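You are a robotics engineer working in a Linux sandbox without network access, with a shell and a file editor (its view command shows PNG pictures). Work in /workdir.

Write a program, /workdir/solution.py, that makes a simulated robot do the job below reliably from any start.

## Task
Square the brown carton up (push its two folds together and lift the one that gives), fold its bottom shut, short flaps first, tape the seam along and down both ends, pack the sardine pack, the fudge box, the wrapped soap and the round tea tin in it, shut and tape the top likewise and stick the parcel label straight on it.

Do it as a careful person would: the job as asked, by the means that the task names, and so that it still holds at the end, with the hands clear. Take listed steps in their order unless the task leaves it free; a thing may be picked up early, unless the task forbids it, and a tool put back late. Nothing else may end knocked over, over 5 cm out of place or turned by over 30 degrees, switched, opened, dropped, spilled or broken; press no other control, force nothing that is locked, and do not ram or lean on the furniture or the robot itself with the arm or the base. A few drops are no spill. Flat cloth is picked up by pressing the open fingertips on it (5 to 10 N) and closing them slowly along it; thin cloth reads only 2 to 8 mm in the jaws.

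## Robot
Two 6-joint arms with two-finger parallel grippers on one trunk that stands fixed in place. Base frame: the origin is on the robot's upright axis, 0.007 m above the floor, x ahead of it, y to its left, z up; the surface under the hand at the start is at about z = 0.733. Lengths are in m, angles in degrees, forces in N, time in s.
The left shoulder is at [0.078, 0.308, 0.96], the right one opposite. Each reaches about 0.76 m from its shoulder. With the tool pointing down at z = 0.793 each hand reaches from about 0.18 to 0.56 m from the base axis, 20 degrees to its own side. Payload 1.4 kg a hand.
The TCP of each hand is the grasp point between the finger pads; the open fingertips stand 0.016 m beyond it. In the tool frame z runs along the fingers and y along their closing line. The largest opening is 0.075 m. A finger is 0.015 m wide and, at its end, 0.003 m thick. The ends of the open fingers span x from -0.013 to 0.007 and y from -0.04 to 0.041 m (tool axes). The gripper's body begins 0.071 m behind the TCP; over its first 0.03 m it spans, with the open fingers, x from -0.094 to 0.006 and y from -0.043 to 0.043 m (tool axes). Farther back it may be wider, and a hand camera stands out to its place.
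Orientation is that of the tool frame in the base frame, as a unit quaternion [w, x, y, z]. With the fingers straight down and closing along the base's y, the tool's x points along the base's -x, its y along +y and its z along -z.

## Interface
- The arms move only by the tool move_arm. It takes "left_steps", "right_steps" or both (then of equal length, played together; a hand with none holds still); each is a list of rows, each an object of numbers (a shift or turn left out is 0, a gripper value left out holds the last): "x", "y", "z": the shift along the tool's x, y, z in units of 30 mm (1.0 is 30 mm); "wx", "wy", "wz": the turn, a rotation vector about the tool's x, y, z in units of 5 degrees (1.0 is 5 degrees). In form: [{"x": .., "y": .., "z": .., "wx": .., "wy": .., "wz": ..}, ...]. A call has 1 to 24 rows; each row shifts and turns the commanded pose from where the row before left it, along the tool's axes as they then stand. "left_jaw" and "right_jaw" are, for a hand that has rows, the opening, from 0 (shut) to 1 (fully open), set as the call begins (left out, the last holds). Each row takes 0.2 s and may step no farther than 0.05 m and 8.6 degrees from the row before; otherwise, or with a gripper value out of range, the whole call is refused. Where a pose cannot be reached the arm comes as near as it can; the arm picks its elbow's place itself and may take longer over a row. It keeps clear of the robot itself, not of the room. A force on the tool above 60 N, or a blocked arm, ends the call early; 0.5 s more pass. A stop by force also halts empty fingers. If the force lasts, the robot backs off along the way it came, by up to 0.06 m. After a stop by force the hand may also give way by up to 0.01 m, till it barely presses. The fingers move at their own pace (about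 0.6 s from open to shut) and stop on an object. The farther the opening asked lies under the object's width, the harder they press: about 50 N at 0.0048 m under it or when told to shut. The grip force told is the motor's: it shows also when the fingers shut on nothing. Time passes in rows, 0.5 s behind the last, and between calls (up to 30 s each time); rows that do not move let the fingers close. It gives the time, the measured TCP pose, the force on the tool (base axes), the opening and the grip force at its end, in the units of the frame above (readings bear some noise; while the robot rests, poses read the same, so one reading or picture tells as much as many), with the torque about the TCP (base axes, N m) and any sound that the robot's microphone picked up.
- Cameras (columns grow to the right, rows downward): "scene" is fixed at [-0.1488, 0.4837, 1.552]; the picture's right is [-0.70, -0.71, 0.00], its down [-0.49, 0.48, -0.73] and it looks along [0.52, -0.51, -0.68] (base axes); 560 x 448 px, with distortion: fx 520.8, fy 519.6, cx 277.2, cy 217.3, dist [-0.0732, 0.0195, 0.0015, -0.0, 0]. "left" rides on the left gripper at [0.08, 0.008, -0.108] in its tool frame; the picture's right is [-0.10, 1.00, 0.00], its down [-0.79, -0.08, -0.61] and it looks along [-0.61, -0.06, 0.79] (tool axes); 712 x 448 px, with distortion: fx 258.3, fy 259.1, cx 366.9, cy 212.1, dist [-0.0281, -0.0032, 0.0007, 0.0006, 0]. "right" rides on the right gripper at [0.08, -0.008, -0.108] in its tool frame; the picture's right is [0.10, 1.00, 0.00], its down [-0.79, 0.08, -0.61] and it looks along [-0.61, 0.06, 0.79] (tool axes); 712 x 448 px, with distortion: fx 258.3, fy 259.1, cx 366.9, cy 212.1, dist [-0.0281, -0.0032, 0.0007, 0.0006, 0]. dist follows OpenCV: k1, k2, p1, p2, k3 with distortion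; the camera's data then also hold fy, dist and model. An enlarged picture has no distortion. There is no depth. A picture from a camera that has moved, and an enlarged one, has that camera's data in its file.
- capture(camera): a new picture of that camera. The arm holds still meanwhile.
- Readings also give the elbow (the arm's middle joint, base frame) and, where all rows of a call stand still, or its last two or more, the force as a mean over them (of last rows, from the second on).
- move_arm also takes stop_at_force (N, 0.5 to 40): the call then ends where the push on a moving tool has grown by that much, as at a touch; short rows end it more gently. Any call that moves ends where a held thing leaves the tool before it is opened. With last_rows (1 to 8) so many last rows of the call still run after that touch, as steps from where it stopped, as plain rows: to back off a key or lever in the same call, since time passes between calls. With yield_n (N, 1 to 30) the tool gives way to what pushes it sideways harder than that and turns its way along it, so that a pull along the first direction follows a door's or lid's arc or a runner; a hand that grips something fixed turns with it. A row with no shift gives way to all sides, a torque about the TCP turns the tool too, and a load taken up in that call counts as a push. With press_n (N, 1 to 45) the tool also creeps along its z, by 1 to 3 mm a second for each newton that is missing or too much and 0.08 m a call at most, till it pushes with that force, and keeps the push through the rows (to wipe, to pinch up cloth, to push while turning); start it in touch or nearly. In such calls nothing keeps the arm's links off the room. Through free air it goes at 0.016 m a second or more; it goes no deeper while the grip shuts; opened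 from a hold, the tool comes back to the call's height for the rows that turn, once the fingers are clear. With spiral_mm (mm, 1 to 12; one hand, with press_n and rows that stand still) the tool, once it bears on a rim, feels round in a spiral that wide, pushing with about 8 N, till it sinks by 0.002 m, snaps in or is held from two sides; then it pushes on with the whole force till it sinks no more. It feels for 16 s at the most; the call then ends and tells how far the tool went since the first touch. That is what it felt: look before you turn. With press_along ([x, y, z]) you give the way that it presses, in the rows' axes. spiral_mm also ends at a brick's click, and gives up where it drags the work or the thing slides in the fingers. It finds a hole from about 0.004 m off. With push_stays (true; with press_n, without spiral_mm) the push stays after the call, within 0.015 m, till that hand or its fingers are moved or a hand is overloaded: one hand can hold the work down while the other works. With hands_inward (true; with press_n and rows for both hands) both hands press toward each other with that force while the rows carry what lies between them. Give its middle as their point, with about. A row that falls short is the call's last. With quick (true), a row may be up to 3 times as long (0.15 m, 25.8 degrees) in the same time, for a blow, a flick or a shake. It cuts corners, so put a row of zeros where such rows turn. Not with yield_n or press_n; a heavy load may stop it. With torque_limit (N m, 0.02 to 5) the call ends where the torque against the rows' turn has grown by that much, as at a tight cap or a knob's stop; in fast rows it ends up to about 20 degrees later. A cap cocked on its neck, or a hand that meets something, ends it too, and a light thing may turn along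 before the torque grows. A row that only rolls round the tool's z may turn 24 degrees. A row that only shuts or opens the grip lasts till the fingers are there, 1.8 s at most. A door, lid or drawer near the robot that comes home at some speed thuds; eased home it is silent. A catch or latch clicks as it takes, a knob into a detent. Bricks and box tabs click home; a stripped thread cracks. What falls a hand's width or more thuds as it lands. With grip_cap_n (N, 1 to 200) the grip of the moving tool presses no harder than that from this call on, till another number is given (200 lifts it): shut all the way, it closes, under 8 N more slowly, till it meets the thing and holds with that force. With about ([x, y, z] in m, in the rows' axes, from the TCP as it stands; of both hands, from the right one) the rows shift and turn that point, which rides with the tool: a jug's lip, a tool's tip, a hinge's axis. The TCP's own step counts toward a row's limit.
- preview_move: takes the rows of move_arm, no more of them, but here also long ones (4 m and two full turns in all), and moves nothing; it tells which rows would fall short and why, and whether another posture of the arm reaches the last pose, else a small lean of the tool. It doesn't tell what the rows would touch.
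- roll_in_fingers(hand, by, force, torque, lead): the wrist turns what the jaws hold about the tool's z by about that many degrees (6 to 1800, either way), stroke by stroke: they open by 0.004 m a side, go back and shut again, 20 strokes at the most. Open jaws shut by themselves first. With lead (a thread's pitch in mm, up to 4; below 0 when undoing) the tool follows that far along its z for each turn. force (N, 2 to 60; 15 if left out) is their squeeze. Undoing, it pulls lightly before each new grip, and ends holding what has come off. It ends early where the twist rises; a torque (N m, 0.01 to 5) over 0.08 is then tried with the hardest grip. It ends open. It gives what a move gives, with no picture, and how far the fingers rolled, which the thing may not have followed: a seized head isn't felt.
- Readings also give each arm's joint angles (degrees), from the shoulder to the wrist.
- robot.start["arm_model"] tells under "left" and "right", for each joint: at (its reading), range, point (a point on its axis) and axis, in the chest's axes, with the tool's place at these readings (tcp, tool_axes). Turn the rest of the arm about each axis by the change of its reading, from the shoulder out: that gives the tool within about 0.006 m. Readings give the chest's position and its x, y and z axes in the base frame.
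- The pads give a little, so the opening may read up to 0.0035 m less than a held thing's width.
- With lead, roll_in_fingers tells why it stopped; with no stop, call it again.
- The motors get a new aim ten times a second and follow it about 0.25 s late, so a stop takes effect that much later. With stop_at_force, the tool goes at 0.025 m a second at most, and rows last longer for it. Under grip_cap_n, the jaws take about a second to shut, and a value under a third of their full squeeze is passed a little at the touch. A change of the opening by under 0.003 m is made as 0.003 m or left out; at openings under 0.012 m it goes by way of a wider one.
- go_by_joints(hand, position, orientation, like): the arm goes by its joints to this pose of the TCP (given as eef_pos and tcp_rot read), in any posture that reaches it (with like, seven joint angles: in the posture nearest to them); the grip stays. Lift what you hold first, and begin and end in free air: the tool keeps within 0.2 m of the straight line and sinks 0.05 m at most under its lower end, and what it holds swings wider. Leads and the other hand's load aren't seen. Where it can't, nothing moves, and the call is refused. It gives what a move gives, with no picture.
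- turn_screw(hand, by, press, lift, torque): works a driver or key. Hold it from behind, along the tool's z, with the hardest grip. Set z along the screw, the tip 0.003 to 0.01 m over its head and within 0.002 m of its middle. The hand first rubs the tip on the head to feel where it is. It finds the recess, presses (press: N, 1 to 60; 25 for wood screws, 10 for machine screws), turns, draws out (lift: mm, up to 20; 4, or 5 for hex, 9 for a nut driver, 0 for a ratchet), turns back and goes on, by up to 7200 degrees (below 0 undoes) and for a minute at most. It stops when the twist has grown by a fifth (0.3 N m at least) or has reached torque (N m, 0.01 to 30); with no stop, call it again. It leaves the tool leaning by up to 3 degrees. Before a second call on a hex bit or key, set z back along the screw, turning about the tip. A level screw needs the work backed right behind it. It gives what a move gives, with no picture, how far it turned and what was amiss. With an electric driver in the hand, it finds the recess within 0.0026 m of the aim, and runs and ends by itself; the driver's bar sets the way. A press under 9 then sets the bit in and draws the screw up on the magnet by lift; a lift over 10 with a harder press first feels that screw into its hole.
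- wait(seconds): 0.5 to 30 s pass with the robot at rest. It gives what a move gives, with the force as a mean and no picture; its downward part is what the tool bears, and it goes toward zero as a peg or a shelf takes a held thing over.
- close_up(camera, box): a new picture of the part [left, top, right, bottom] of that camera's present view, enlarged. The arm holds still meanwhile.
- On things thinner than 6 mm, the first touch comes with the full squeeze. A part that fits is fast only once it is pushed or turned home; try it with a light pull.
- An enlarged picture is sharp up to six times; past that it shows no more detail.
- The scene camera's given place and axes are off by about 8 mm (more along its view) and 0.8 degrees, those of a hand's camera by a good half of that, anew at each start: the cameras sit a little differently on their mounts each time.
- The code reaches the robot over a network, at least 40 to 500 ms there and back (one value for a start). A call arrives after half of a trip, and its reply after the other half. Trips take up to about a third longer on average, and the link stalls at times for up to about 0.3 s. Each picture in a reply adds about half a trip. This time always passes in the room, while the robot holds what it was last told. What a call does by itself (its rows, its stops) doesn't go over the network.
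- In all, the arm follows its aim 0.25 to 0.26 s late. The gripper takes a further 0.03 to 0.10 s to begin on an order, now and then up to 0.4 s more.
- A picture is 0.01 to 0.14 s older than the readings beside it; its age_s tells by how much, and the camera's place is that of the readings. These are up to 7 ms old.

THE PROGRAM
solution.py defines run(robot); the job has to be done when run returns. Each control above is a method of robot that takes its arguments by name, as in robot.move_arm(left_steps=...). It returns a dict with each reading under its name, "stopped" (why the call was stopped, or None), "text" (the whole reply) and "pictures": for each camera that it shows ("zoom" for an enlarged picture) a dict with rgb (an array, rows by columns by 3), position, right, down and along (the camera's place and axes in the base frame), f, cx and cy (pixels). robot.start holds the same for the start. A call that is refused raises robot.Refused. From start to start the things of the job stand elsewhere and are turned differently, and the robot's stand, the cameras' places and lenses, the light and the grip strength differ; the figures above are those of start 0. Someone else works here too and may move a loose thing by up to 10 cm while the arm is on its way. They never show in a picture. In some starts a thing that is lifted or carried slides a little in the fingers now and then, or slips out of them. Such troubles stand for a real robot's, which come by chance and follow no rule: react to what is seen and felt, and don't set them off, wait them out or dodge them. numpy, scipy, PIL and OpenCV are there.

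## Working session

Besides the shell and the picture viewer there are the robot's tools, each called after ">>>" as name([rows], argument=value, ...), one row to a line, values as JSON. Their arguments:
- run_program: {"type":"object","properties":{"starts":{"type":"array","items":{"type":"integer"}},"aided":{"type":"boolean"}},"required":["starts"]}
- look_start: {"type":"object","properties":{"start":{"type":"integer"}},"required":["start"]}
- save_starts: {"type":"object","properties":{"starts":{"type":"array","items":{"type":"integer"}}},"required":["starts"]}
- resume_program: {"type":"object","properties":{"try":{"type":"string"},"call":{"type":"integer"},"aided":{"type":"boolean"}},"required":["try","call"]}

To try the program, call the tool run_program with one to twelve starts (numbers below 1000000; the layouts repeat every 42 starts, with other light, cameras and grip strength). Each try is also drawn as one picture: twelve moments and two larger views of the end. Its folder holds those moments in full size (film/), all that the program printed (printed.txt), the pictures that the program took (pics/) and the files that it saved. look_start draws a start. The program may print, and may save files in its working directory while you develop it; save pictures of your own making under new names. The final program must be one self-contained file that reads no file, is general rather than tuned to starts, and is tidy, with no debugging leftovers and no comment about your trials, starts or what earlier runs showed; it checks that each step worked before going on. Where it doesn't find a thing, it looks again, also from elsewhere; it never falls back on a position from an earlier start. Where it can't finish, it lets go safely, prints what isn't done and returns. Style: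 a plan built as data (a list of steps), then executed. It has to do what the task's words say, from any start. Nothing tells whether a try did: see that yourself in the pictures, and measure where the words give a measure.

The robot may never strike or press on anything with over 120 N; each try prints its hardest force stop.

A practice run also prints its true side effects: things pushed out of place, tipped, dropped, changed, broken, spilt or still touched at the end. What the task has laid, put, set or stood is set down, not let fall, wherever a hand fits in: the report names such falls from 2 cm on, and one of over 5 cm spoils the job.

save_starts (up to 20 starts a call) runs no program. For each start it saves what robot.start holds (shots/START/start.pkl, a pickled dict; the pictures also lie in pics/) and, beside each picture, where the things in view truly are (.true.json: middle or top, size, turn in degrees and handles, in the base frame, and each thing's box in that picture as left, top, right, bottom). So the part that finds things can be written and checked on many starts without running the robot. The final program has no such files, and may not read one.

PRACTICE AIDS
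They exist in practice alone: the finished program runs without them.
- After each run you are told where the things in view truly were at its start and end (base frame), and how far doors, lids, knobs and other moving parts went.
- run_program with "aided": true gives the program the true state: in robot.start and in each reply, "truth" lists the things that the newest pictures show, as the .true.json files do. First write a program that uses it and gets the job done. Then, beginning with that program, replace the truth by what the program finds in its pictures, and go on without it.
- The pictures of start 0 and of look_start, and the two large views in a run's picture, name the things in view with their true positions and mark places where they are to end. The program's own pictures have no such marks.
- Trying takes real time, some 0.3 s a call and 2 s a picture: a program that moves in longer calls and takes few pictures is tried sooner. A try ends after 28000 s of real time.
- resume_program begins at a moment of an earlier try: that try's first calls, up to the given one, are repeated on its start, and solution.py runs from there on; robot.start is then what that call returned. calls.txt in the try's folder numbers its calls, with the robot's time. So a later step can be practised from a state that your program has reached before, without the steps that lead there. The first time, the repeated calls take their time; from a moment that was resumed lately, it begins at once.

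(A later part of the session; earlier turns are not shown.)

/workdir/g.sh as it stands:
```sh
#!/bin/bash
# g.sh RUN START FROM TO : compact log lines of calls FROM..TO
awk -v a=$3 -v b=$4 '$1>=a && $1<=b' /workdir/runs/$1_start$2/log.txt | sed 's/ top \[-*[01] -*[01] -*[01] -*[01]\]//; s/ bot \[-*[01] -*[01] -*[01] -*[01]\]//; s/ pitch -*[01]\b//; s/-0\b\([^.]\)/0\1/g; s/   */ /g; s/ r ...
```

```bash
cd /workdir; grep -n "FAILED" runs/099_start47/log.txt runs/099_start61/log.txt | cut -c1-260; n=$(grep FAILED runs/099_start47/log.txt | head -1 | cut -d' ' -f1); W=200 ./g.sh 099 47 $((n-25)) $((n+85))
```

```text
runs/099_start47/log.txt:345:902 FAILED pack stopped in row 5 (right hand): the held thing left the tool; the commanded pose is now the measured one (pack:82 take:121 move:182 play:159)
runs/099_start61/log.txt:167:527 FAILED tape stopped in row 8 (right hand): the held thing left the tool; the commanded pose is now the measured one (tape:154 come_to:182 go:176 play:159)
runs/099_start61/log.txt:181:580 FAILED tape the right hand lacks reach or room (tape:150 take_gun:58 take:104 come_to:180)
runs/099_start61/log.txt:188:603 FAILED tape the right hand lacks reach or room (tape:150 take_gun:58 take:104 come_to:180)
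runs/099_start61/log.txt:195:626 FAILED tape the right hand lacks reach or room (tape:150 take_gun:58 take:104 come_to:180)
runs/099_start61/log.txt:202:649 FAILED tape the right hand lacks reach or room (tape:150 take_gun:58 take:104 come_to:180)
runs/099_start61/log.txt:209:672 FAILED tape the right hand lacks reach or room (tape:150 take_gun:58 take:104 come_to:180)
880 seen sardine 0.33/0.45 83 [501 -219 20] 119 ERR [5 -1 -1] -0.3 [-0.02]
880 STEP 12 | sim 1513 wall 1754 cpu 304
886 see 0.78/0.78 538 [435 -201 50] yaw 118 roll 1 c 88 top [0 -1 -2 1] ERR [1 -2 -3] -0.4 [0 -1 -1 -2 -1 0 0 0 0]
889 fudge 1.72
889 pick fudge ((r 1.7))
896 seen fudge 0.90/0.90 151 [449 74 17] 134 ERR [2 3 0] 0.4 [-0.04]
901 gripped fudge 47 45 5.2
902 call move_arm stopped in row 5 (right hand): the held thing left the tool; the commanded pose is now the measured one ()
902 FAILED stopped in row 5 (right hand): the held thing left the tool; the commanded pose is now the measured one (pack:82 take:121 move:182 play:159)
905 at failure TRUE [434 -199 52] yaw 119 c 88
917 see 0.79/0.79 557 [434 -199 52] yaw 118 c 87 top [0 0 -2 -1] ERR [0 0 -1] -0.3 [-1 -1 0 -2 -2 0 0 0 0]
923 see 0.78/0.78 559 [434 -199 51] yaw 118 c 87 top [0 0 -2 -1] ERR [0 -1 -1] -0.3 [0 -1 0 -2 -2 0 0 0 0]
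925 seen fudge 0.00/0.03 38 [312 -239 26] 18 ERR [-132 -304 8] 61 [-0.04]
925 seen sardine 0.24/0.36 69 [502 -214 20] 120 ERR [6 4 -1] 0.7 [-0.04]
931 seen fudge 0.88/0.88 162 [446 68 18] 137 ERR [2 3 1] 0.3 [-0.06]
931 fudge 1.54
931 pick fudge ((r 1.5))
937 seen fudge 0.92/0.92 132 [445 69 18] 137 ERR [1 4 1] -0.1 [-0.04]
941 HEARD (crack)
942 gripped fudge 44 45 5.7
943 lifted 41 7.4
946 held fudge 0.759 96 [4 -1 8] [0 0 0] (ERR [1 6 8])
953 held fudge 0.745 85 [-2 1 3] [1 1 0] (ERR [2 -1 2])
956 see 0.78/0.78 473 [434 -199 52] yaw 118 roll 1 c 87 ERR [0 0 -1] -0.4
956 put fudge ((r 0.3)) [444 -122 778]
960 down 178 [-1 0 3] [0 0 1]
961 down 146 [2 1 2] [1 0 0]
962 down 113 [2 0 -1] [1 1 -1]
964 down 81 [1 0 4] [0 0 0]
966 down 48 [-5 -2 2] [0 0 -1]
967 down 16 [-1 -1 3] [1 1 -1]
968 down 0 [3 1 4] [1 1 -4]
973 seen fudge 0.72/0.74 74 [443 -114 25] 119 ERR [-1 7 1] 0.2 [-0.05]
973 seen sardine 0.20/0.32 72 [498 -211 20] 120 ERR [2 7 -1] 0.6 [-0.03]
973 STEP 13 | sim 1678 wall 1947 cpu 337
979 see 0.80/0.80 478 [434 -196 52] yaw 118 c 87 ERR [0 3 -1] -0.4
982 soap 1.46
982 pick soap ((r 1.5))
987 seen soap 0.86/0.86 128 [577 95 14] 36 ERR [1 4 0] 0.3 [-0.02]
```

```bash
cd /workdir; n=$(grep FAILED runs/099_start61/log.txt | head -1 | cut -d' ' -f1); W=200 ./g.sh 099 61 $((n-22)) $((n+50))
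```

```text
505 down 0 [3 -2 1] [0 0 -1]
508 pick tape gun ((r 0.1))
514 seen tape gun 0.68/0.68 152 [536 -499 27] 30 ERR [-1 1 0] -0.2 []
518 gripped tape gun 22 22 55.4
519 lifted 22 54.7
522 held tape gun 0.532 176 [-2 -2 1] [0 -1 0] (ERR [1 1 1] roller [1 0 -1])
525 see 0.86/0.86 410 [410 -200 133] yaw 129 c 90 bot [87 52 87 52] ERR [1 0 0] -0.8
525 tape ((r 0) (l 0.4) (left 2.76 margin 5 lack [0 0 0.5 0.4 0.4 0 0 0 0 0 0] q [-35 52 -54 82 -38 -107]))
527 HEARD (thud)
527 call move_arm stopped in row 8 (right hand): the held thing left the tool; the commanded pose is now the measured one ()
527 FAILED tape stopped in row 8 (right hand): the held thing left the tool; the commanded pose is now the measured one (tape:154 come_to:182 go:176 play:159)
530 at failure TRUE [307 -83 134] yaw 110 c 90 top [2 0 0 0] bot [88 52 88 52]
542 see 0.77/0.77 575 [308 -83 135] yaw 109 c 90 top [2 1 2 1] bot [86 53 88 51] ERR [0 0 1] -0.8
545 seen tape gun 0.56/0.56 403 [571 -229 25] 137 ERR [-6 0 -1] -0.1 []
548 see 0.76/0.76 575 [308 -83 135] yaw 109 c 90 top [2 1 2 2] bot [87 53 87 51] ERR [0 0 1] -0.8
548 shift 50.1 89.4 1.29 ((l 0) (r 0.7)) [372 -225] 125 0
556 see 0.77/0.77 374 [308 -83 134] yaw 110 c 90 top [2 1 1 2] bot [87 52 87 51] ERR [1 0 0] -0.6
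561 ([308 -83 135] (([-1 1 0] [3 -10 0]) ([4 -3 2] [-5 8 2]))) TRUE [308 -83 134] yaw 110 c 90 top [2 0 1 0] bot [88 52 88 52]
563 ([308 -83 147] (([-1 1 -2] [3 -10 0]) ([3 -3 2] [-5 8 2]))) TRUE [308 -83 146] yaw 110 c 90 top [2 0 1 0] bot [88 52 88 52]
566 ([372 -225 147] (([-8 -5 2] [5 -9 -1]) ([5 -4 2] [-6 8 1]))) TRUE [374 -222 143] yaw 125 roll -179 c 90 top [2 0 1 0] bot [88 52 88 52]
569 ([372 -225 135] (([-2 1 -2] [6 -8 -1]) ([3 -3 2] [-6 8 1]))) TRUE [373 -223 134] yaw 126 c 90 top [2 0 1 0] bot [88 52 88 52]
577 see 0.80/0.80 527 [373 -224 134] yaw 126 c 90 top [2 1 2 1] bot [87 53 87 51] ERR [0 -1 1] -0.7
577 STEP 8 set_for_taping | sim 957 wall 1074 cpu 169
```

```bash
cd /workdir; wc -l p/*.py; awk '$1>=895 && $1<=946' runs/099_start47/read.txt | cut -c1-330
```

```text
   142 p/arms.py
   237 p/closer.py
   416 p/former.py
   119 p/geometry.py
   183 p/handler.py
    85 p/harness.py
   124 p/job.py
   128 p/labeller.py
   115 p/models.py
   182 p/mover.py
    97 p/packer.py
   206 p/planner.py
   246 p/rig.py
   250 p/sight.py
   137 p/survey.py
   181 p/taper.py
    19 p/trace_dev.py
   100 p/turner.py
  2967 total
897 l [318 380 964] q [-55 20 124 82 30 85] F [-1 -6 1] w 62.5 0 r [425 94 807] q [50 59 55 57 113 96] F [-3 -3 2] w 68.9 0
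898 l [318 380 964] q [-55 20 124 82 30 85] F [-1 -5 0] w 62.5 0 r [432 101 810] q [50 59 55 55 113 97] F [2 4 -1] w 68.9 0
899 l [318 380 964] q [-55 20 124 82 30 85] F [0 -5 0] w 62.5 0 r [429 97 776] q [50 62 58 51 113 97] F [0 1 4] w 68.9 0
900 l [318 380 964] q [-55 20 124 82 30 85] F [-1 -4 1] w 62.5 0 r [430 98 776] q [50 62 58 50 113 96] F [0 0 -1] w 46.6 6
901 l [318 380 964] q [-55 20 124 82 30 85] F [0 -4 0] w 62.5 0 r [430 99 776] q [50 62 58 50 113 97] F [-3 -2 2] w 46.6 5
902 l [318 380 964] q [-55 20 124 82 30 85] F [0 1 0] w 62.5 0 r [428 77 824] q [48 53 63 53 113 94] F [0 -1 0] w 20.5 0
906 l [318 380 964] q [-55 20 124 82 30 85] F [0 -1 0] w 62.5 0 r [428 77 824] q [48 53 63 53 113 94] F [-2 -3 -2] w 0.0 0
907 l [318 380 964] q [-55 20 124 82 30 85] F [1 -1 -1] w 62.5 0 r [428 77 824] q [48 53 63 53 113 94] F [-1 1 -1] w 0.0 0
908 l [318 380 964] q [-55 20 124 82 30 85] F [0 0 1] w 62.5 0 r [431 78 871] q [48 52 55 62 113 94] F [0 0 -4] w 0.0 0
909 l [318 380 964] q [-55 20 124 82 30 85] F [0 0 0] w 62.5 0 r [429 76 870] q [48 52 55 63 113 94] F [0 1 -4] w 0.0 0
910 l [318 380 964] q [-55 20 124 82 30 85] F [0 -2 -1] w 75.1 0 r [429 76 870] q [48 52 55 63 113 94] F [1 0 -4] w 0.0 0
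911 l [347 351 1016] q [-45 8 122 80 25 101] F [-3 2 -3] w 75.1 0 r [429 76 870] q [48 52 55 63 113 94] F [0 0 -4] w 0.0 0
912 l [219 68 1034] q [29 -39 144 24 58 81] F [4 0 3] w 75.1 0 r [429 76 870] q [48 52 55 63 113 94] F [0 -1 -4] w 0.0 0
913 l [219 68 1034] q [29 -39 144 24 58 80] F [3 0 3] w 75.1 0 r [294 -400 976] q [-63 9 128 75 33 78] F [2 1 2] w 0.0 0
914 l [336 57 1020] q [45 -14 120 30 85 -68] F [-3 5 -5] w 75.1 0 r [294 -400 977] q [-63 9 128 75 33 78] F [3 2 3] w 0.0 0
924 l [336 57 1020] q [45 -14 120 30 85 -68] F [-4 4 -4] w 75.1 0 r [392 -270 980] q [-16 3 112 57 60 96] F [-6 2 -3] w 75.1 0
929 l [329 197 983] q [31 -19 124 48 92 -74] F [3 -4 4] w 75.1 0 r [393 -272 979] q [-16 3 112 57 60 96] F [-6 0 -2] w 75.1 0
932 l [281 270 1000] q [-23 -10 119 69 54 26] F [-2 -4 -2] w 75.1 0 r [393 -272 979] q [-16 3 112 57 60 96] F [-5 1 -2] w 75.1 0
933 l [318 376 966] q [-54 19 124 81 31 85] F [0 -1 2] w 75.1 0 r [393 -272 979] q [-16 3 112 57 60 96] F [-5 0 -3] w 75.1 0
934 l [318 376 965] q [-54 19 124 82 31 86] F [1 -2 3] w 75.1 0 r [418 94 848] q [50 53 58 58 113 94] F [-3 -6 0] w 68.9 0
935 l [318 376 965] q [-54 19 124 82 31 86] F [1 -1 2] w 75.1 0 r [419 93 848] q [50 53 58 58 113 94] F [2 2 2] w 68.9 0
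938 l [318 376 965] q [-54 19 124 82 31 86] F [1 -2 2] w 75.1 0 r [424 89 814] q [50 56 61 53 113 94] F [-1 0 3] w 68.9 0
939 l [318 376 965] q [-54 19 124 82 31 86] F [1 -2 2] w 75.1 0 r [426 92 813] q [50 56 61 52 113 94] F [-2 -1 3] w 68.9 0
940 l [318 376 965] q [-54 19 124 82 31 86] F [2 -2 2] w 75.1 0 r [425 93 780] q [50 58 64 46 113 94] F [0 0 3] w 68.9 0
941 l [318 376 965] q [-54 19 124 82 31 86] F [1 -1 1] w 75.1 0 r [426 92 778] q [50 59 64 46 113 94] F [-6 -8 3] w 44.1 5
942 l [318 376 965] q [-54 19 124 82 31 86] F [0 -1 1] w 75.1 0 r [426 92 779] q [50 59 64 46 113 94] F [-2 -2 0] w 44.3 6
943 l [318 376 965] q [-54 19 124 82 31 86] F [1 -2 3] w 75.1 0 r [427 94 839] q [49 55 56 58 112 94] F [-1 2 -5] w 40.7 7
```

```bash
cd /workdir; cat p/rig.py
```

```text
from models import *

# ---------------------------------------------------------------- driving the robot

CAMERAS = SIDES + ("scene",)
OPEN, GENTLY = 0.075, 0.025

# The whole trim holds that of each arm, and then the scene camera's nudge.
ARM_SPREAD = np.repeat([0.009, 0.04, 0.0045, 0.007, 0.0025, 0.007], 3)
TRIM_SPREAD = np.r_[ARM_SPREAD, ARM_SPREAD, 0.008, 0.008, 0.014, [0.014] * 3]
TRIM_OF = {"left": slice(0, 18), "right": slice(18, 36), "scene": slice(36, 42)}

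# What a hand carries, in the tool frame: balls that cover it, its weight and where that acts, and the point that it works with;
# then its name, the thing itself, and the tool's pose in its level frame.
Load = namedtuple("Load", "balls weight middle point name thing grip", defaults=(np.zeros((0, 4)), 0.0, TIP, TIP, None, None, None))
Shot = namedtuple("Shot", "camera picture joints openings")


class Failed(Exception):
    """Something did not go as it should; the step may be tried again."""


def trimmed_eye(shot, trim):
    own = trim[..., TRIM_OF[shot.camera]]
    if shot.camera == "scene":
        return pose(shot.picture["position"], axes(shot.picture["along"], shot.picture["right"])) @ nudge(own)
    arm = Arm(shot.camera, own)
    return arm.forward(shot.joints[shot.camera] + arm.offsets) @ arm.mount


def trim_effect(shot, trim):
    """How each value of the trim nudges the shot's camera."""
    return offset(trimmed_eye(shot, trim), trimmed_eye(shot, trim + 1e-4 * np.eye(len(trim)))).T / 1e-4


class Rig:
    """The robot with true poses in and out: it makes up for joint offsets, friction and softness."""

    def __init__(self, robot):
        self.robot, self.reply, self.sounds, self.wariness = robot, robot.start, "", 0.0
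        self.scene = robot.start["pictures"]["scene"]
        self.set_trim(0 * TRIM_SPREAD, np.diag(TRIM_SPREAD ** 2))
        self.greys = {camera: [] for camera in CAMERAS}
        self.load = {side: Load() for side in SIDES}
        self.friction = {side: FRICTION for side in SIDES}
        self.sent, self.aim, self.drag, self.bias, self.push = {}, {}, {}, {}, {}
        self.restart(*SIDES)

    def set_trim(self, trim, doubt):
        self.trim, self.trim_doubt = trim, doubt
        self.arms = {side: Arm(side, trim[TRIM_OF[side]]) for side in SIDES}

    def restart(self, *sides):
        """Take the measured poses as the commanded ones, as the robot does after a stop."""
        for side in sides:
            self.sent[side], self.aim[side] = self.reading(side), self.joints(side)
            self.drag[side], self.bias[side], self.push[side] = np.zeros(6), np.zeros(6), np.zeros(3)

    def regain(self, side):
        """Command a hand to where it is, since its command isn't known after a row that fell short."""
        here = self.reply
        self.restart(side)
        self.call("go_by_joints", hand=side, position=here[side + "_eef_pos"], orientation=here[side + "_tcp_rot"], like=here[side + "_joint angles"])

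    def call(self, control, **arguments):
        try:
            reply = getattr(self.robot, control)(**arguments)
        except self.robot.Refused as refusal:
            raise Failed(f"{control} was refused: {refusal}") from refusal
        peek("call", self, control, reply)  #D
        if "left_eef_pos" in reply:
            self.reply = reply
        self.sounds += " ".join(line for line in reply["text"].split("\n") if "heard" in line)
        return reply

    def reading(self, side):
        return pose(self.reply[side + "_eef_pos"], Rotation.from_quat(np.roll(self.reply[side + "_tcp_rot"], -1)).as_matrix())

    def joints(self, side):
        return AS_READ[side].inverse(self.reading(side))[0] + self.arms[side].offsets

    def hand(self, side):
        return self.arms[side].forward(self.joints(side))

    def point(self, side):
        """Where the fingertips, or the working point of what they hold, are."""
        return apply(self.hand(side), self.load[side].point)

    def lag(self, side):
        """From the working point to where it should be."""
        return apply(self.arms[side].forward(self.aim[side]), self.load[side].point) - self.point(side)

    def opening(self, side):
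        return self.reply[side + "_grip_width"]

    def has_lost(self, side, before):
        """Whether the jaws, which stood at this opening before, may have lost something that they are meant to hold."""
        meant = 0.0005 < self.opening(side) < 0.015 or self.load[side].name or self.load[side].weight
        return bool(meant) and self.opening(side) < max(0.012, before - 0.002)

    def give(self, side, q, force):
        """How far the joints yield under the hand's load and this push."""
        load = self.load[side]
        torque = np.einsum("...ij,...i", self.arms[side].jacobian(q, load.point), force) + load.weight * self.arms[side].jacobian(q, load.middle)[..., 2, :]
        return torque / STIFFNESS

    def rubbing(self, side, q):
        """How far friction holds the joints back, going the way they last went."""
        return self.drag[side] * self.friction[side] * [1, 1 + 0.8 * max(math.sin(q[1]), -0.3), 1, 1, 1, 1]

    def effort(self, side):
        """The force that the working point exerts, as the joints' yielding shows it."""
        q = self.joints(side)
        strain = AS_READ[side].inverse(self.sent[side])[0] + self.arms[side].offsets - q - self.give(side, q, np.zeros(3)) - self.rubbing(side, q)
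        return np.linalg.lstsq(self.arms[side].jacobian(q, self.load[side].point).T / (STIFFNESS * FRICTION)[:, None], strain / FRICTION, rcond=None)[0]

    def leads(self, side, path, forces):
        """By how much the command must run ahead of each joint vector, against friction and softness."""
        at, drags = self.joints(side), []
        for q in path + 0.2 * (self.give(side, path, forces) - self.give(side, path, self.push[side])):
            moving = 1 - np.exp(-((q - at) / 0.004) ** 2)
            self.drag[side] = self.drag[side] + moving * (np.sign(q - at) - self.drag[side])
            at = at + moving * (q - at)
            drags.append(self.rubbing(side, q))
        return np.array(drags) + self.bias[side] - self.arms[side].offsets + self.give(side, path, forces)

    def learn_friction(self, side):
        """After a move through free air: joints that fell short have more friction than was thought."""
        short = np.clip((self.aim[side] - self.joints(side)) * self.drag[side] ** 3, -0.015, 0.015)
        self.friction[side] = np.clip(self.friction[side] + 0.2 * short, 0.3 * FRICTION, 2.5 * FRICTION)

    def play(self, paths, push=None, jaws=None, **options):
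        """Take the arms through joint vectors, one a row, while their pushes change to the given ones."""
        commands = {}
        for side, path in paths.items():
            forces = np.linspace(self.push[side], (push or {}).get(side, np.zeros(3)), len(path) + 1)[1:]
            wanted = admissible(side, path + self.leads(side, path, forces), max(self.opening(side), (jaws or {}).get(side, 0)))
            commands[side] = np.vstack([AS_READ[side].inverse(self.sent[side])[0], wanted])
            self.aim[side], self.push[side] = path[-1], forces[-1]
        steps = [gap(P[:-1], P[1:]) for side, Q in commands.items() for P in [AS_READ[side].forward(Q)]]
        parts = np.max([np.maximum(far / 0.046, turned / 8) for far, turned in steps], 0).astype(int) + 1
        poses = {side: AS_READ[side].forward(np.concatenate([np.linspace(a, b, n + 1)[1:] for a, b, n in zip(Q, Q[1:], parts)]))
                 for side, Q in commands.items()}
        options.update({side + "_jaw": float(np.clip(width / OPEN, 0, 1)) for side, width in (jaws or {}).items()})
        for first in range(0, parts.sum(), 24):
            for side, P in poses.items():
                P = np.array([self.sent[side], *P[first:first + 24]])
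                rows = offset(P[:-1], P[1:]) / np.repeat([0.03, math.radians(5)], 3)
                options[side + "_steps"] = [dict(zip(("x", "y", "z", "wx", "wy", "wz"), row)) for row in rows.tolist()]
            openings, reply = {side: self.opening(side) for side in SIDES}, self.call("move_arm", **options)
            self.sent.update({side: P[first:first + 24][-1] for side, P in poses.items()})
            log("     strain", {k: (mm(gap(self.sent[k], self.reading(k))[0]), round(gap(self.sent[k], self.reading(k))[1])) for k in poses}, parts.sum()) if max(gap(self.sent[k], self.reading(k))[0] for k in poses) > 0.1 else None  #D
            if any(f"{side} hand): the held thing left" in (reply["stopped"] or "") and not self.has_lost(side, openings[side]) for side in SIDES):
                done = sum(np.linalg.norm(path - self.joints(side), axis=1) for side, path in paths.items()).argmin()
                self.sent = {side: self.reading(side) for side in SIDES}
                return self.play({side: paths.get(side, np.array([self.aim[side]] * len(parts)))[done:] for side in SIDES}, self.push)
            if reply["stopped"]:
                self.restart(*SIDES)
                raise Failed(reply["stopped"])
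            if "out of reach" in reply["text"]:
                self.wariness += 0.008
                self.restart(*paths)
                for side in paths:
                    self.regain(side)
                raise Failed("a pose was out of reach")
        for side in paths:
            if np.linalg.norm(self.lag(side)) > 0.055:
                log("   lag", mm(self.lag(side)), self.effort(side).round())  #D
                raise Failed(f"the {side} hand was held up")

    def move(self, goals, speed=0.12, rest=0, **options):
        """Move hands in straight lines to a pose each, or through equally many."""
        ways = {side: np.array([self.arms[side].forward(self.aim[side]), *np.reshape(goal, (-1, 4, 4))]) for side, goal in goals.items()}
        steps = [gap(P[:-1], P[1:]) for P in ways.values()]
        parts = np.max([np.maximum(far, turned / 250) / (0.2 * speed) for far, turned in steps], 0).astype(int) + 1
        paths = {}
        for side, P in ways.items():
            poses = np.concatenate([blend(A, B, np.linspace(0, 1, n + 1)[1:]) for A, B, n in zip(P, P[1:], parts)] + [P[-1:]] * rest)
            paths[side], margin = self.arms[side].inverse(poses)
            if margin.min() < -8:
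                raise Failed(f"the {side} arm cannot go that way")
        self.play(paths, **options)

    def creep(self, goals, within=0.003, tries=3, most=12.0, loose=None, **options):
        """Move, then make up for what the hands lack, but not along the loose ways or beyond a force. True if they got there."""
        for left in range(tries)[::-1]:
            self.move(goals, **options)
            goals, lacks = {side: self.arms[side].forward(self.aim[side]) for side in goals}, {}
            for side, goal in goals.items():
                ways = np.reshape((loose or {}).get(side, []), (-1, 3))
                goal = pose(-ways.T @ ways @ self.lag(side)) @ goal
                far, turned = gap(goal @ pose(self.load[side].point), self.hand(side) @ pose(self.load[side].point))
                if max(far, 0.0012 * turned) > within:
                    lacks[side] = np.clip(self.arms[side].inverse(goal)[0] - self.joints(side), -0.15, 0.15)
            if not lacks:
                return True
            for side, lack in lacks.items() if left else ():
                strain = np.linalg.norm(self.effort(side) - self.push[side]) / most
                kept = np.median([0 * lack, self.bias[side], self.bias[side] + lack], 0)
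                self.bias[side] = np.where(lack * self.drag[side] > 0, self.bias[side] + lack, kept) / max(1, strain)
        return False

    def ease(self, *sides, **push):
        """Let hands stay where they are, with no strain left in the arms but the pushes given."""
        self.bias.update({side: np.zeros(6) for side in sides})
        self.play({side: np.array([self.joints(side)] * 3) for side in sides}, push)

    def lift_off(self, side):
        """Take fingertips off what they press on: backwards, as they may have dug in, and up."""
        self.ease(side)
        self.move({side: pose(np.outer([0.004, 0.03], Z)) @ self.hand(side) @ pose(-0.02 * Z)}, 0.05)

    def grip(self, side, width, force=200):
        """Set the jaws and give the opening that they come to. Opening leaves the cap on their force as it is."""
        cap = {} if width else {"grip_cap_n": force}
        for _ in range(1 if force > 50 else 8):
            before = self.opening(side)
            self.play({side: np.array([self.aim[side]] * (4 if force > 50 else 10))}, self.push, {side: width}, **cap)
            if abs(self.opening(side) - before) < 0.001:
                break
        return self.opening(side)

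    def wait(self, seconds):
        self.call("wait", seconds=seconds)

    def snapshot(self, camera, picture):
        return Shot(camera, picture, {side: self.joints(side) - self.arms[side].offsets for side in SIDES}, {side: self.opening(side) for side in SIDES})

    def shoot(self, camera, around=None):
        """A new picture; the scene camera's is enlarged to the points given."""
        if around is not None and camera == "scene":
            size = np.array(self.scene["rgb"].shape[1::-1])
            local = apply(inv(trimmed_eye(self.snapshot(camera, self.scene), self.trim)), around)
            pixels = local[:, :2] / local[:, 2:] * self.scene["f"] + [self.scene["cx"], self.scene["cy"]]
            half = size * np.clip((0.5 * np.ptp(pixels, axis=0) + 25) / size, 0.1, 0.5).max()
            middle = np.clip((pixels.min(0) + pixels.max(0)) / 2, half, size - half)
            box = np.r_[middle - half, middle + half].astype(int).tolist()
            return self.snapshot(camera, self.call("close_up", camera=camera, box=box)["pictures"]["zoom"])
        return self.snapshot(camera, self.call("capture", camera=camera)["pictures"][camera])

    def view(self, shot):
        effect, camera = trim_effect(shot, self.trim), shot.camera
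        play = np.repeat([0.0004, 0.0004] if camera == "scene" else np.multiply([0.0015, 0.005], 1 + np.linalg.norm(self.push[camera]) / 3), 3)
        lumps = [lump for side in SIDES for lump in self.arms[side].lumps(shot.joints[side] + self.arms[side].offsets, shot.openings[side], side == camera)]
        return View(shot.picture, trimmed_eye(shot, self.trim), np.linalg.cholesky(effect @ self.trim_doubt @ effect.T + np.diag(play ** 2)),
                    lumps, np.median(self.greys[camera], 0) if self.greys[camera] else None)
```

```bash
cd /workdir; cat p/mover.py
```

```text
from handler import *

# ---------------------------------------------------------------- picking and placing the goods

SQUEEZE = {"sardine pack": 13, "fudge box": 6, "wrapped soap": 11, "tea tin": 13, "tape gun": 200}

# Where the jaws take the gun's handle, in the gun's frame.
GUN_HOLD = pose([-0.186, 0.031, 0])

# A thing to be moved: the grips that will do and the level frames where it may end, each with their costs;
# the height to come down from; and the solids that hem the hand in there, which has to be put up with.
Errand = namedtuple("Errand", "name grips prefer goals costs rise fence", defaults=(None, None, 0.06, []))


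def level_frames(name, thing):
    """Frames where a thing is held, with z up and y along a way in which the jaws may close on it; and its half sizes in them."""
    if name == "tape gun":
        return (thing.pose @ GUN_HOLD)[None], np.array([0.06, 0.011, 0.029])
    solid = shape(name, thing)[0]
    up = int(np.abs(solid.pose[2, :3]).argmax())
    across, along = sorted(set(range(3)) - {up}, key=lambda k: solid.half[k])
    yaws = np.arange(0, 360, 20) if solid.sides > 4 and up == 2 else heading(solid.pose[:3, along]) + np.array([0, 180])
    return pose(solid.pose[:3, 3], rot(Z, yaws)), solid.half[[along, across, up]]


def grips_on(half):
    """Tool poses in the level frame of a thing with these half sizes, and what each costs."""
    tilt, off = grid(range(-48, 49, 6), (0, -0.25, 0.25) if half[0] > 0.03 else [0]).T
    turns = rot(Y, 180 + tilt)
    height = np.maximum(half[2] - 0.022, 0.005 - half[2] + 0.008 * np.abs(turns[:, 2]).sum(1))
    return tip_at(np.outer(off * half[0], X) + np.outer(height, Z) + 0.008 * turns[:, :, 2], turns), (tilt / 45) ** 2 + np.abs(off)


class Mover(Handler):
    """Moves the goods from place to place."""

    def close_look(self, side, name):
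        """Find a thing afresh in a hand's camera and the scene's. Gives whether it lies about where it was."""
        thing = self.things[name]
        views = self.look((side, "scene"), corners(shape(name, thing)).mean(0) + 0.15 * grid((-1, 1), (-1, 1), [0]))
        seen = self.find_near(name, views)
        peek("seen", self, name, views, seen)  #D
        if seen.score < SEEN:
            self.things[name] = self.hunt(name)
            return False
        slip = offset(views[0].eye, seen.fit.eyes[0])
        near = apply(views[0].eye @ inv(nudge(0.6 * slip)) @ inv(views[0].eye), seen.thing.pose[:3, 3])
        self.things[name] = seen.thing._replace(pose=pose(np.r_[near[:2], seen.thing.pose[2, 3]], seen.thing.pose[:3, :3]))
        return astray(name, thing, seen.thing) < 0.012

    def pick_plan(self, side, errand):
        """The best way for a hand to take a thing so that it can also put it at one of the goals, if there are any."""
        name, grips, prefer = errand[:3]
        frames, half = level_frames(name, self.things[name])
        if errand.goals is not None:
            pairs = (errand.goals @ grips[:, None]).reshape(-1, 4, 4)
            placing = self.rate(side, self.put_stages(errand, pairs, 2 * half[1]), np.add.outer(prefer, errand.costs).ravel(), 0, 3)
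            prefer = np.minimum(placing.reshape(len(grips), -1).min(1), 99) - bool(errand.fence) * min(placing.min(), DOABLE)
        lean, twist = grid((0, -9, 9), (0, -8, 8) if name == "tape gun" else [0]).T
        leans = pose(np.outer(0.0006 * np.abs(lean), Z), rot(Z, twist) @ rot(X, lean))
        poses = ((frames @ leans[:, None]).reshape(-1, 4, 4) @ grips[:, None]).reshape(-1, 4, 4)
        prefer = np.add.outer(prefer, np.repeat(np.abs(lean) / 6 + np.abs(twist) / 10, len(frames))).ravel()
        opening = min(OPEN, 2 * half[1] + 0.024)
        choice = self.choose(side, [Stage(pose(0.045 * Z) @ poses @ pose(-0.025 * Z), opening, self.solids()), Stage(poses, opening, self.solids(name))], prefer)
        return choice.cost, choice, grips[choice.index // (len(leans) * len(frames))], frames[choice.index % len(frames)], opening

    def put_stages(self, errand, poses, width):
        return [Stage(pose(up * Z) @ poses, width + 0.008, errand.fence or self.solids(errand.name)) for up in (errand.rise, errand.rise / 2, 0)]

    def push_free(self, name):
        """Push a good that the jaws cannot get round to where there is more room. Gives whether that could be done."""
        solids, ways = shape(name, self.things[name]), rot(Z, np.arange(0, 360, 20)) @ X

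        def plan(n):
            line = [*solids[0].pose[:2, 3], self.table + 0.013] - np.outer(np.arange(0, 0.09, 0.002), ways[n])
            behind = tip_at(line[(distance(line, solids[0]) > 0.014).argmax()], ANY_TURN)
            stages = [Stage(pose(0.02 * Z) @ behind @ pose(-0.03 * Z), 0, self.solids()), Stage(behind, 0, self.solids()),
                      Stage(pose(0.064 * ways[n]) @ behind, 0, self.solids(name))]
            choice = cheapest(self.choose(side, stages, 1 + ANY_TURN[:, 2, 2]) for side in SIDES)
            return choice.cost, choice

        choice = cheapest_of(self.crowding(pose(0.05 * ways), solids, self.solids(name), 0.055, 0.03), plan, 8)[1]
        log("   push", name, why(choice), mm(choice.poses[2][:3, 3] - choice.poses[1][:3, 3]))  #D
        if choice.cost > 1.5 * FAIR:
            return False
        self.make_way(choice)
        self.come_to([choice])
        self.creep({choice.side: choice.poses[1]}, 0.004, 2, 4, speed=0.04)
        self.move({choice.side: choice.poses[2]}, GENTLY)
        self.move({choice.side: self.drawn_back(choice.side, choice.poses[2], 0.07)}, 0.06)
        self.close_look(choice.side, name)
        return True

    def take(self, errand, sides=SIDES):
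        """Pick a thing up with the hand that is best for the errand. Gives that hand."""
        name = errand.name
        for left in range(5)[::-1]:
            cost, choice, grip, frame, opening = cheapest(self.pick_plan(side, errand) for side in sides)
            log("   pick", name, why(choice))  #D
            if cost > 1.5 * FAIR and sides == SIDES and left > 2 and self.push_free(name):
                continue
            side = choice.side
            self.make_way(choice)
            self.come_to([choice], [opening])
            if self.close_look(side, name):
                break
        else:
            raise Failed(f"the {name} does not stay where it was seen")
        frames, half = level_frames(name, self.things[name])
        found = frames[gap(frames, frame)[1].argmin()]
        goal = found @ inv(frame) @ choice.poses[1]
        self.creep({side: pose(0.034 * Z) @ goal}, 0.002, 2, speed=0.08)
        self.creep({side: goal}, 0.003, 3, 4, speed=0.035)
        if np.linalg.norm(self.lag(side) / [0.016, 0.016, 0.008]) > 1:
            log("   lag", mm(self.lag(side)), self.effort(side).round(), mm(self.point(side) - self.table * Z))  #D
            raise Failed(f"the fingers met something on their way to the {name}")
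        if abs(self.grip(side, 0, SQUEEZE[name]) - 2 * half[1]) > 0.011:
            raise Failed(f"the jaws missed the {name}")
        log("   gripped", name, mm(self.opening(side)), mm(2 * half[1]), self.reply[side + "_gripper_force"])  #D
        self.hold(side, name, self.things[name]._replace(pose=inv(found @ grip) @ self.things[name].pose), grip)
        self.move({side: self.drawn_back(side, goal, 0.07)}, 0.06)
        log("   lifted", mm(self.opening(side)), self.reply[side + "_gripper_force"])  #D
        self.check_held(side)
        return side

    def put_plan(self, side, errand):
        return self.choose(side, self.put_stages(errand, errand.goals @ self.load[side].grip, self.opening(side)), errand.costs)

    def put(self, side, errand):
        """Set what the hand holds down at the best of the errand's goals."""
        choice, width = self.put_plan(side, errand), self.opening(side)
        log("   put", errand.name, why(choice), mm(errand.goals[choice.index][:3, 3]))  #D
        self.make_way(choice)
        self.come_to([choice], [None])
        for up in (*np.linspace(errand.rise, 0.016, int(errand.rise / 0.035) + 1)[1:], 0):
            if up:
                self.creep({side: pose(up * Z) @ choice.poses[2]}, 0.003, 2, 4, {side: Z}, speed=0.06)
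            else:
                self.move({side: choice.poses[2]}, GENTLY, push={side: -2.5 * Z})
            log("     down", mm(up), mm(self.lag(side)), self.effort(side).round())  #D
            if self.lag(side)[2] < (-0.008 if up else -0.015) - 0.0015 * self.load[side].weight or self.opening(side) < 0.012:
                self.move({side: choice.poses[0]}, 0.08)
                raise Failed(f"the {errand.name} did not get down to its place")
        self.release(side, width + 0.011)
        self.creep({side: choice.poses[1::-1]}, 0.012, 3, 6, speed=0.08, grip_cap_n=200)

    def free_spots(self, name, thing, keep_off=(), handy=1.0, but=None):
        """Level frames for a thing on the table, the best first, and what each costs for lack of room and for being unhandy for the right arm."""
        half = level_frames(name, thing)[1]
        x, y, yaw = grid(np.arange(0.2, 0.6, 0.025), np.arange(-0.6, 0.45, 0.025), range(0, 180, 45)).T
        spots = pose(np.c_[x, y, np.full(len(x), self.table + half[2])], rot(Z, yaw))
        left, right = (np.hypot(x - SHOULDER[side][0], y - SHOULDER[side][1]) for side in SIDES)
        own = left if thing.pose[1, 3] > -0.1 else right
        cost = self.crowding(spots, [Solid(pose(), half)], self.solids(name, but) + list(keep_off), 0.055, 0.01) + 2 * np.hypot(x - thing.pose[0, 3], y - thing.pose[1, 3])
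        cost += handy * np.clip((right - 0.42) / 0.04, 0, 1.5) ** 2 + (np.maximum(0, np.abs(own - 0.34) - 0.1) / 0.03) ** 2 + (np.maximum(0, 0.28 - x) / 0.03) ** 2
        best = np.argsort(cost)[:200]
        spots = np.array([spots[best], spots[best] @ turn(Z, 180)])
        taking = self.rate("right", [Stage(spots @ pose((0.025 - half[2]) * Z, rot(Y, 162)), OPEN, self.solids(name, but, *["carton"] * lying(self.carton)))], stay=0)
        cost = cost[best] + handy * np.minimum(taking.reshape(2, -1).min(0) / FAIR, 1)
        best = np.argsort(cost)[:30]
        return np.concatenate(spots[:, best]), np.tile(cost[best], 2)

    def setting_down(self, name, thing, keep_off=(), handy=1.0):
        """The errand of setting a good on a free spot."""
        spots, costs = self.free_spots(name, thing, keep_off, handy)
        return Errand(name, *grips_on(level_frames(name, thing)[1]), spots, costs - costs[0])

    def shift_aside(self, name, keep_off=(), handy=1.0):
        errand = self.setting_down(name, self.things[name], keep_off, handy)
        if keep_off and gap(errand.goals[0], self.things[name].pose)[0] < 0.012:
            return
        side = self.take(errand)
        self.put(side, errand)
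        self.close_look(side, name)
        self.step_back()

    def make_room(self, zone, *keep_off):
        """Move the goods that reach into a solid out of it."""
        for name in GOODS:
            balls = balls_round(shape(name, self.things[name]), pose())
            if (distance(balls[:, :3], zone) < balls[:, 3]).any():
                self.shift_aside(name, [solid._replace(half=np.subtract(solid.half, 0.02)) for solid in (zone, *keep_off)])
```

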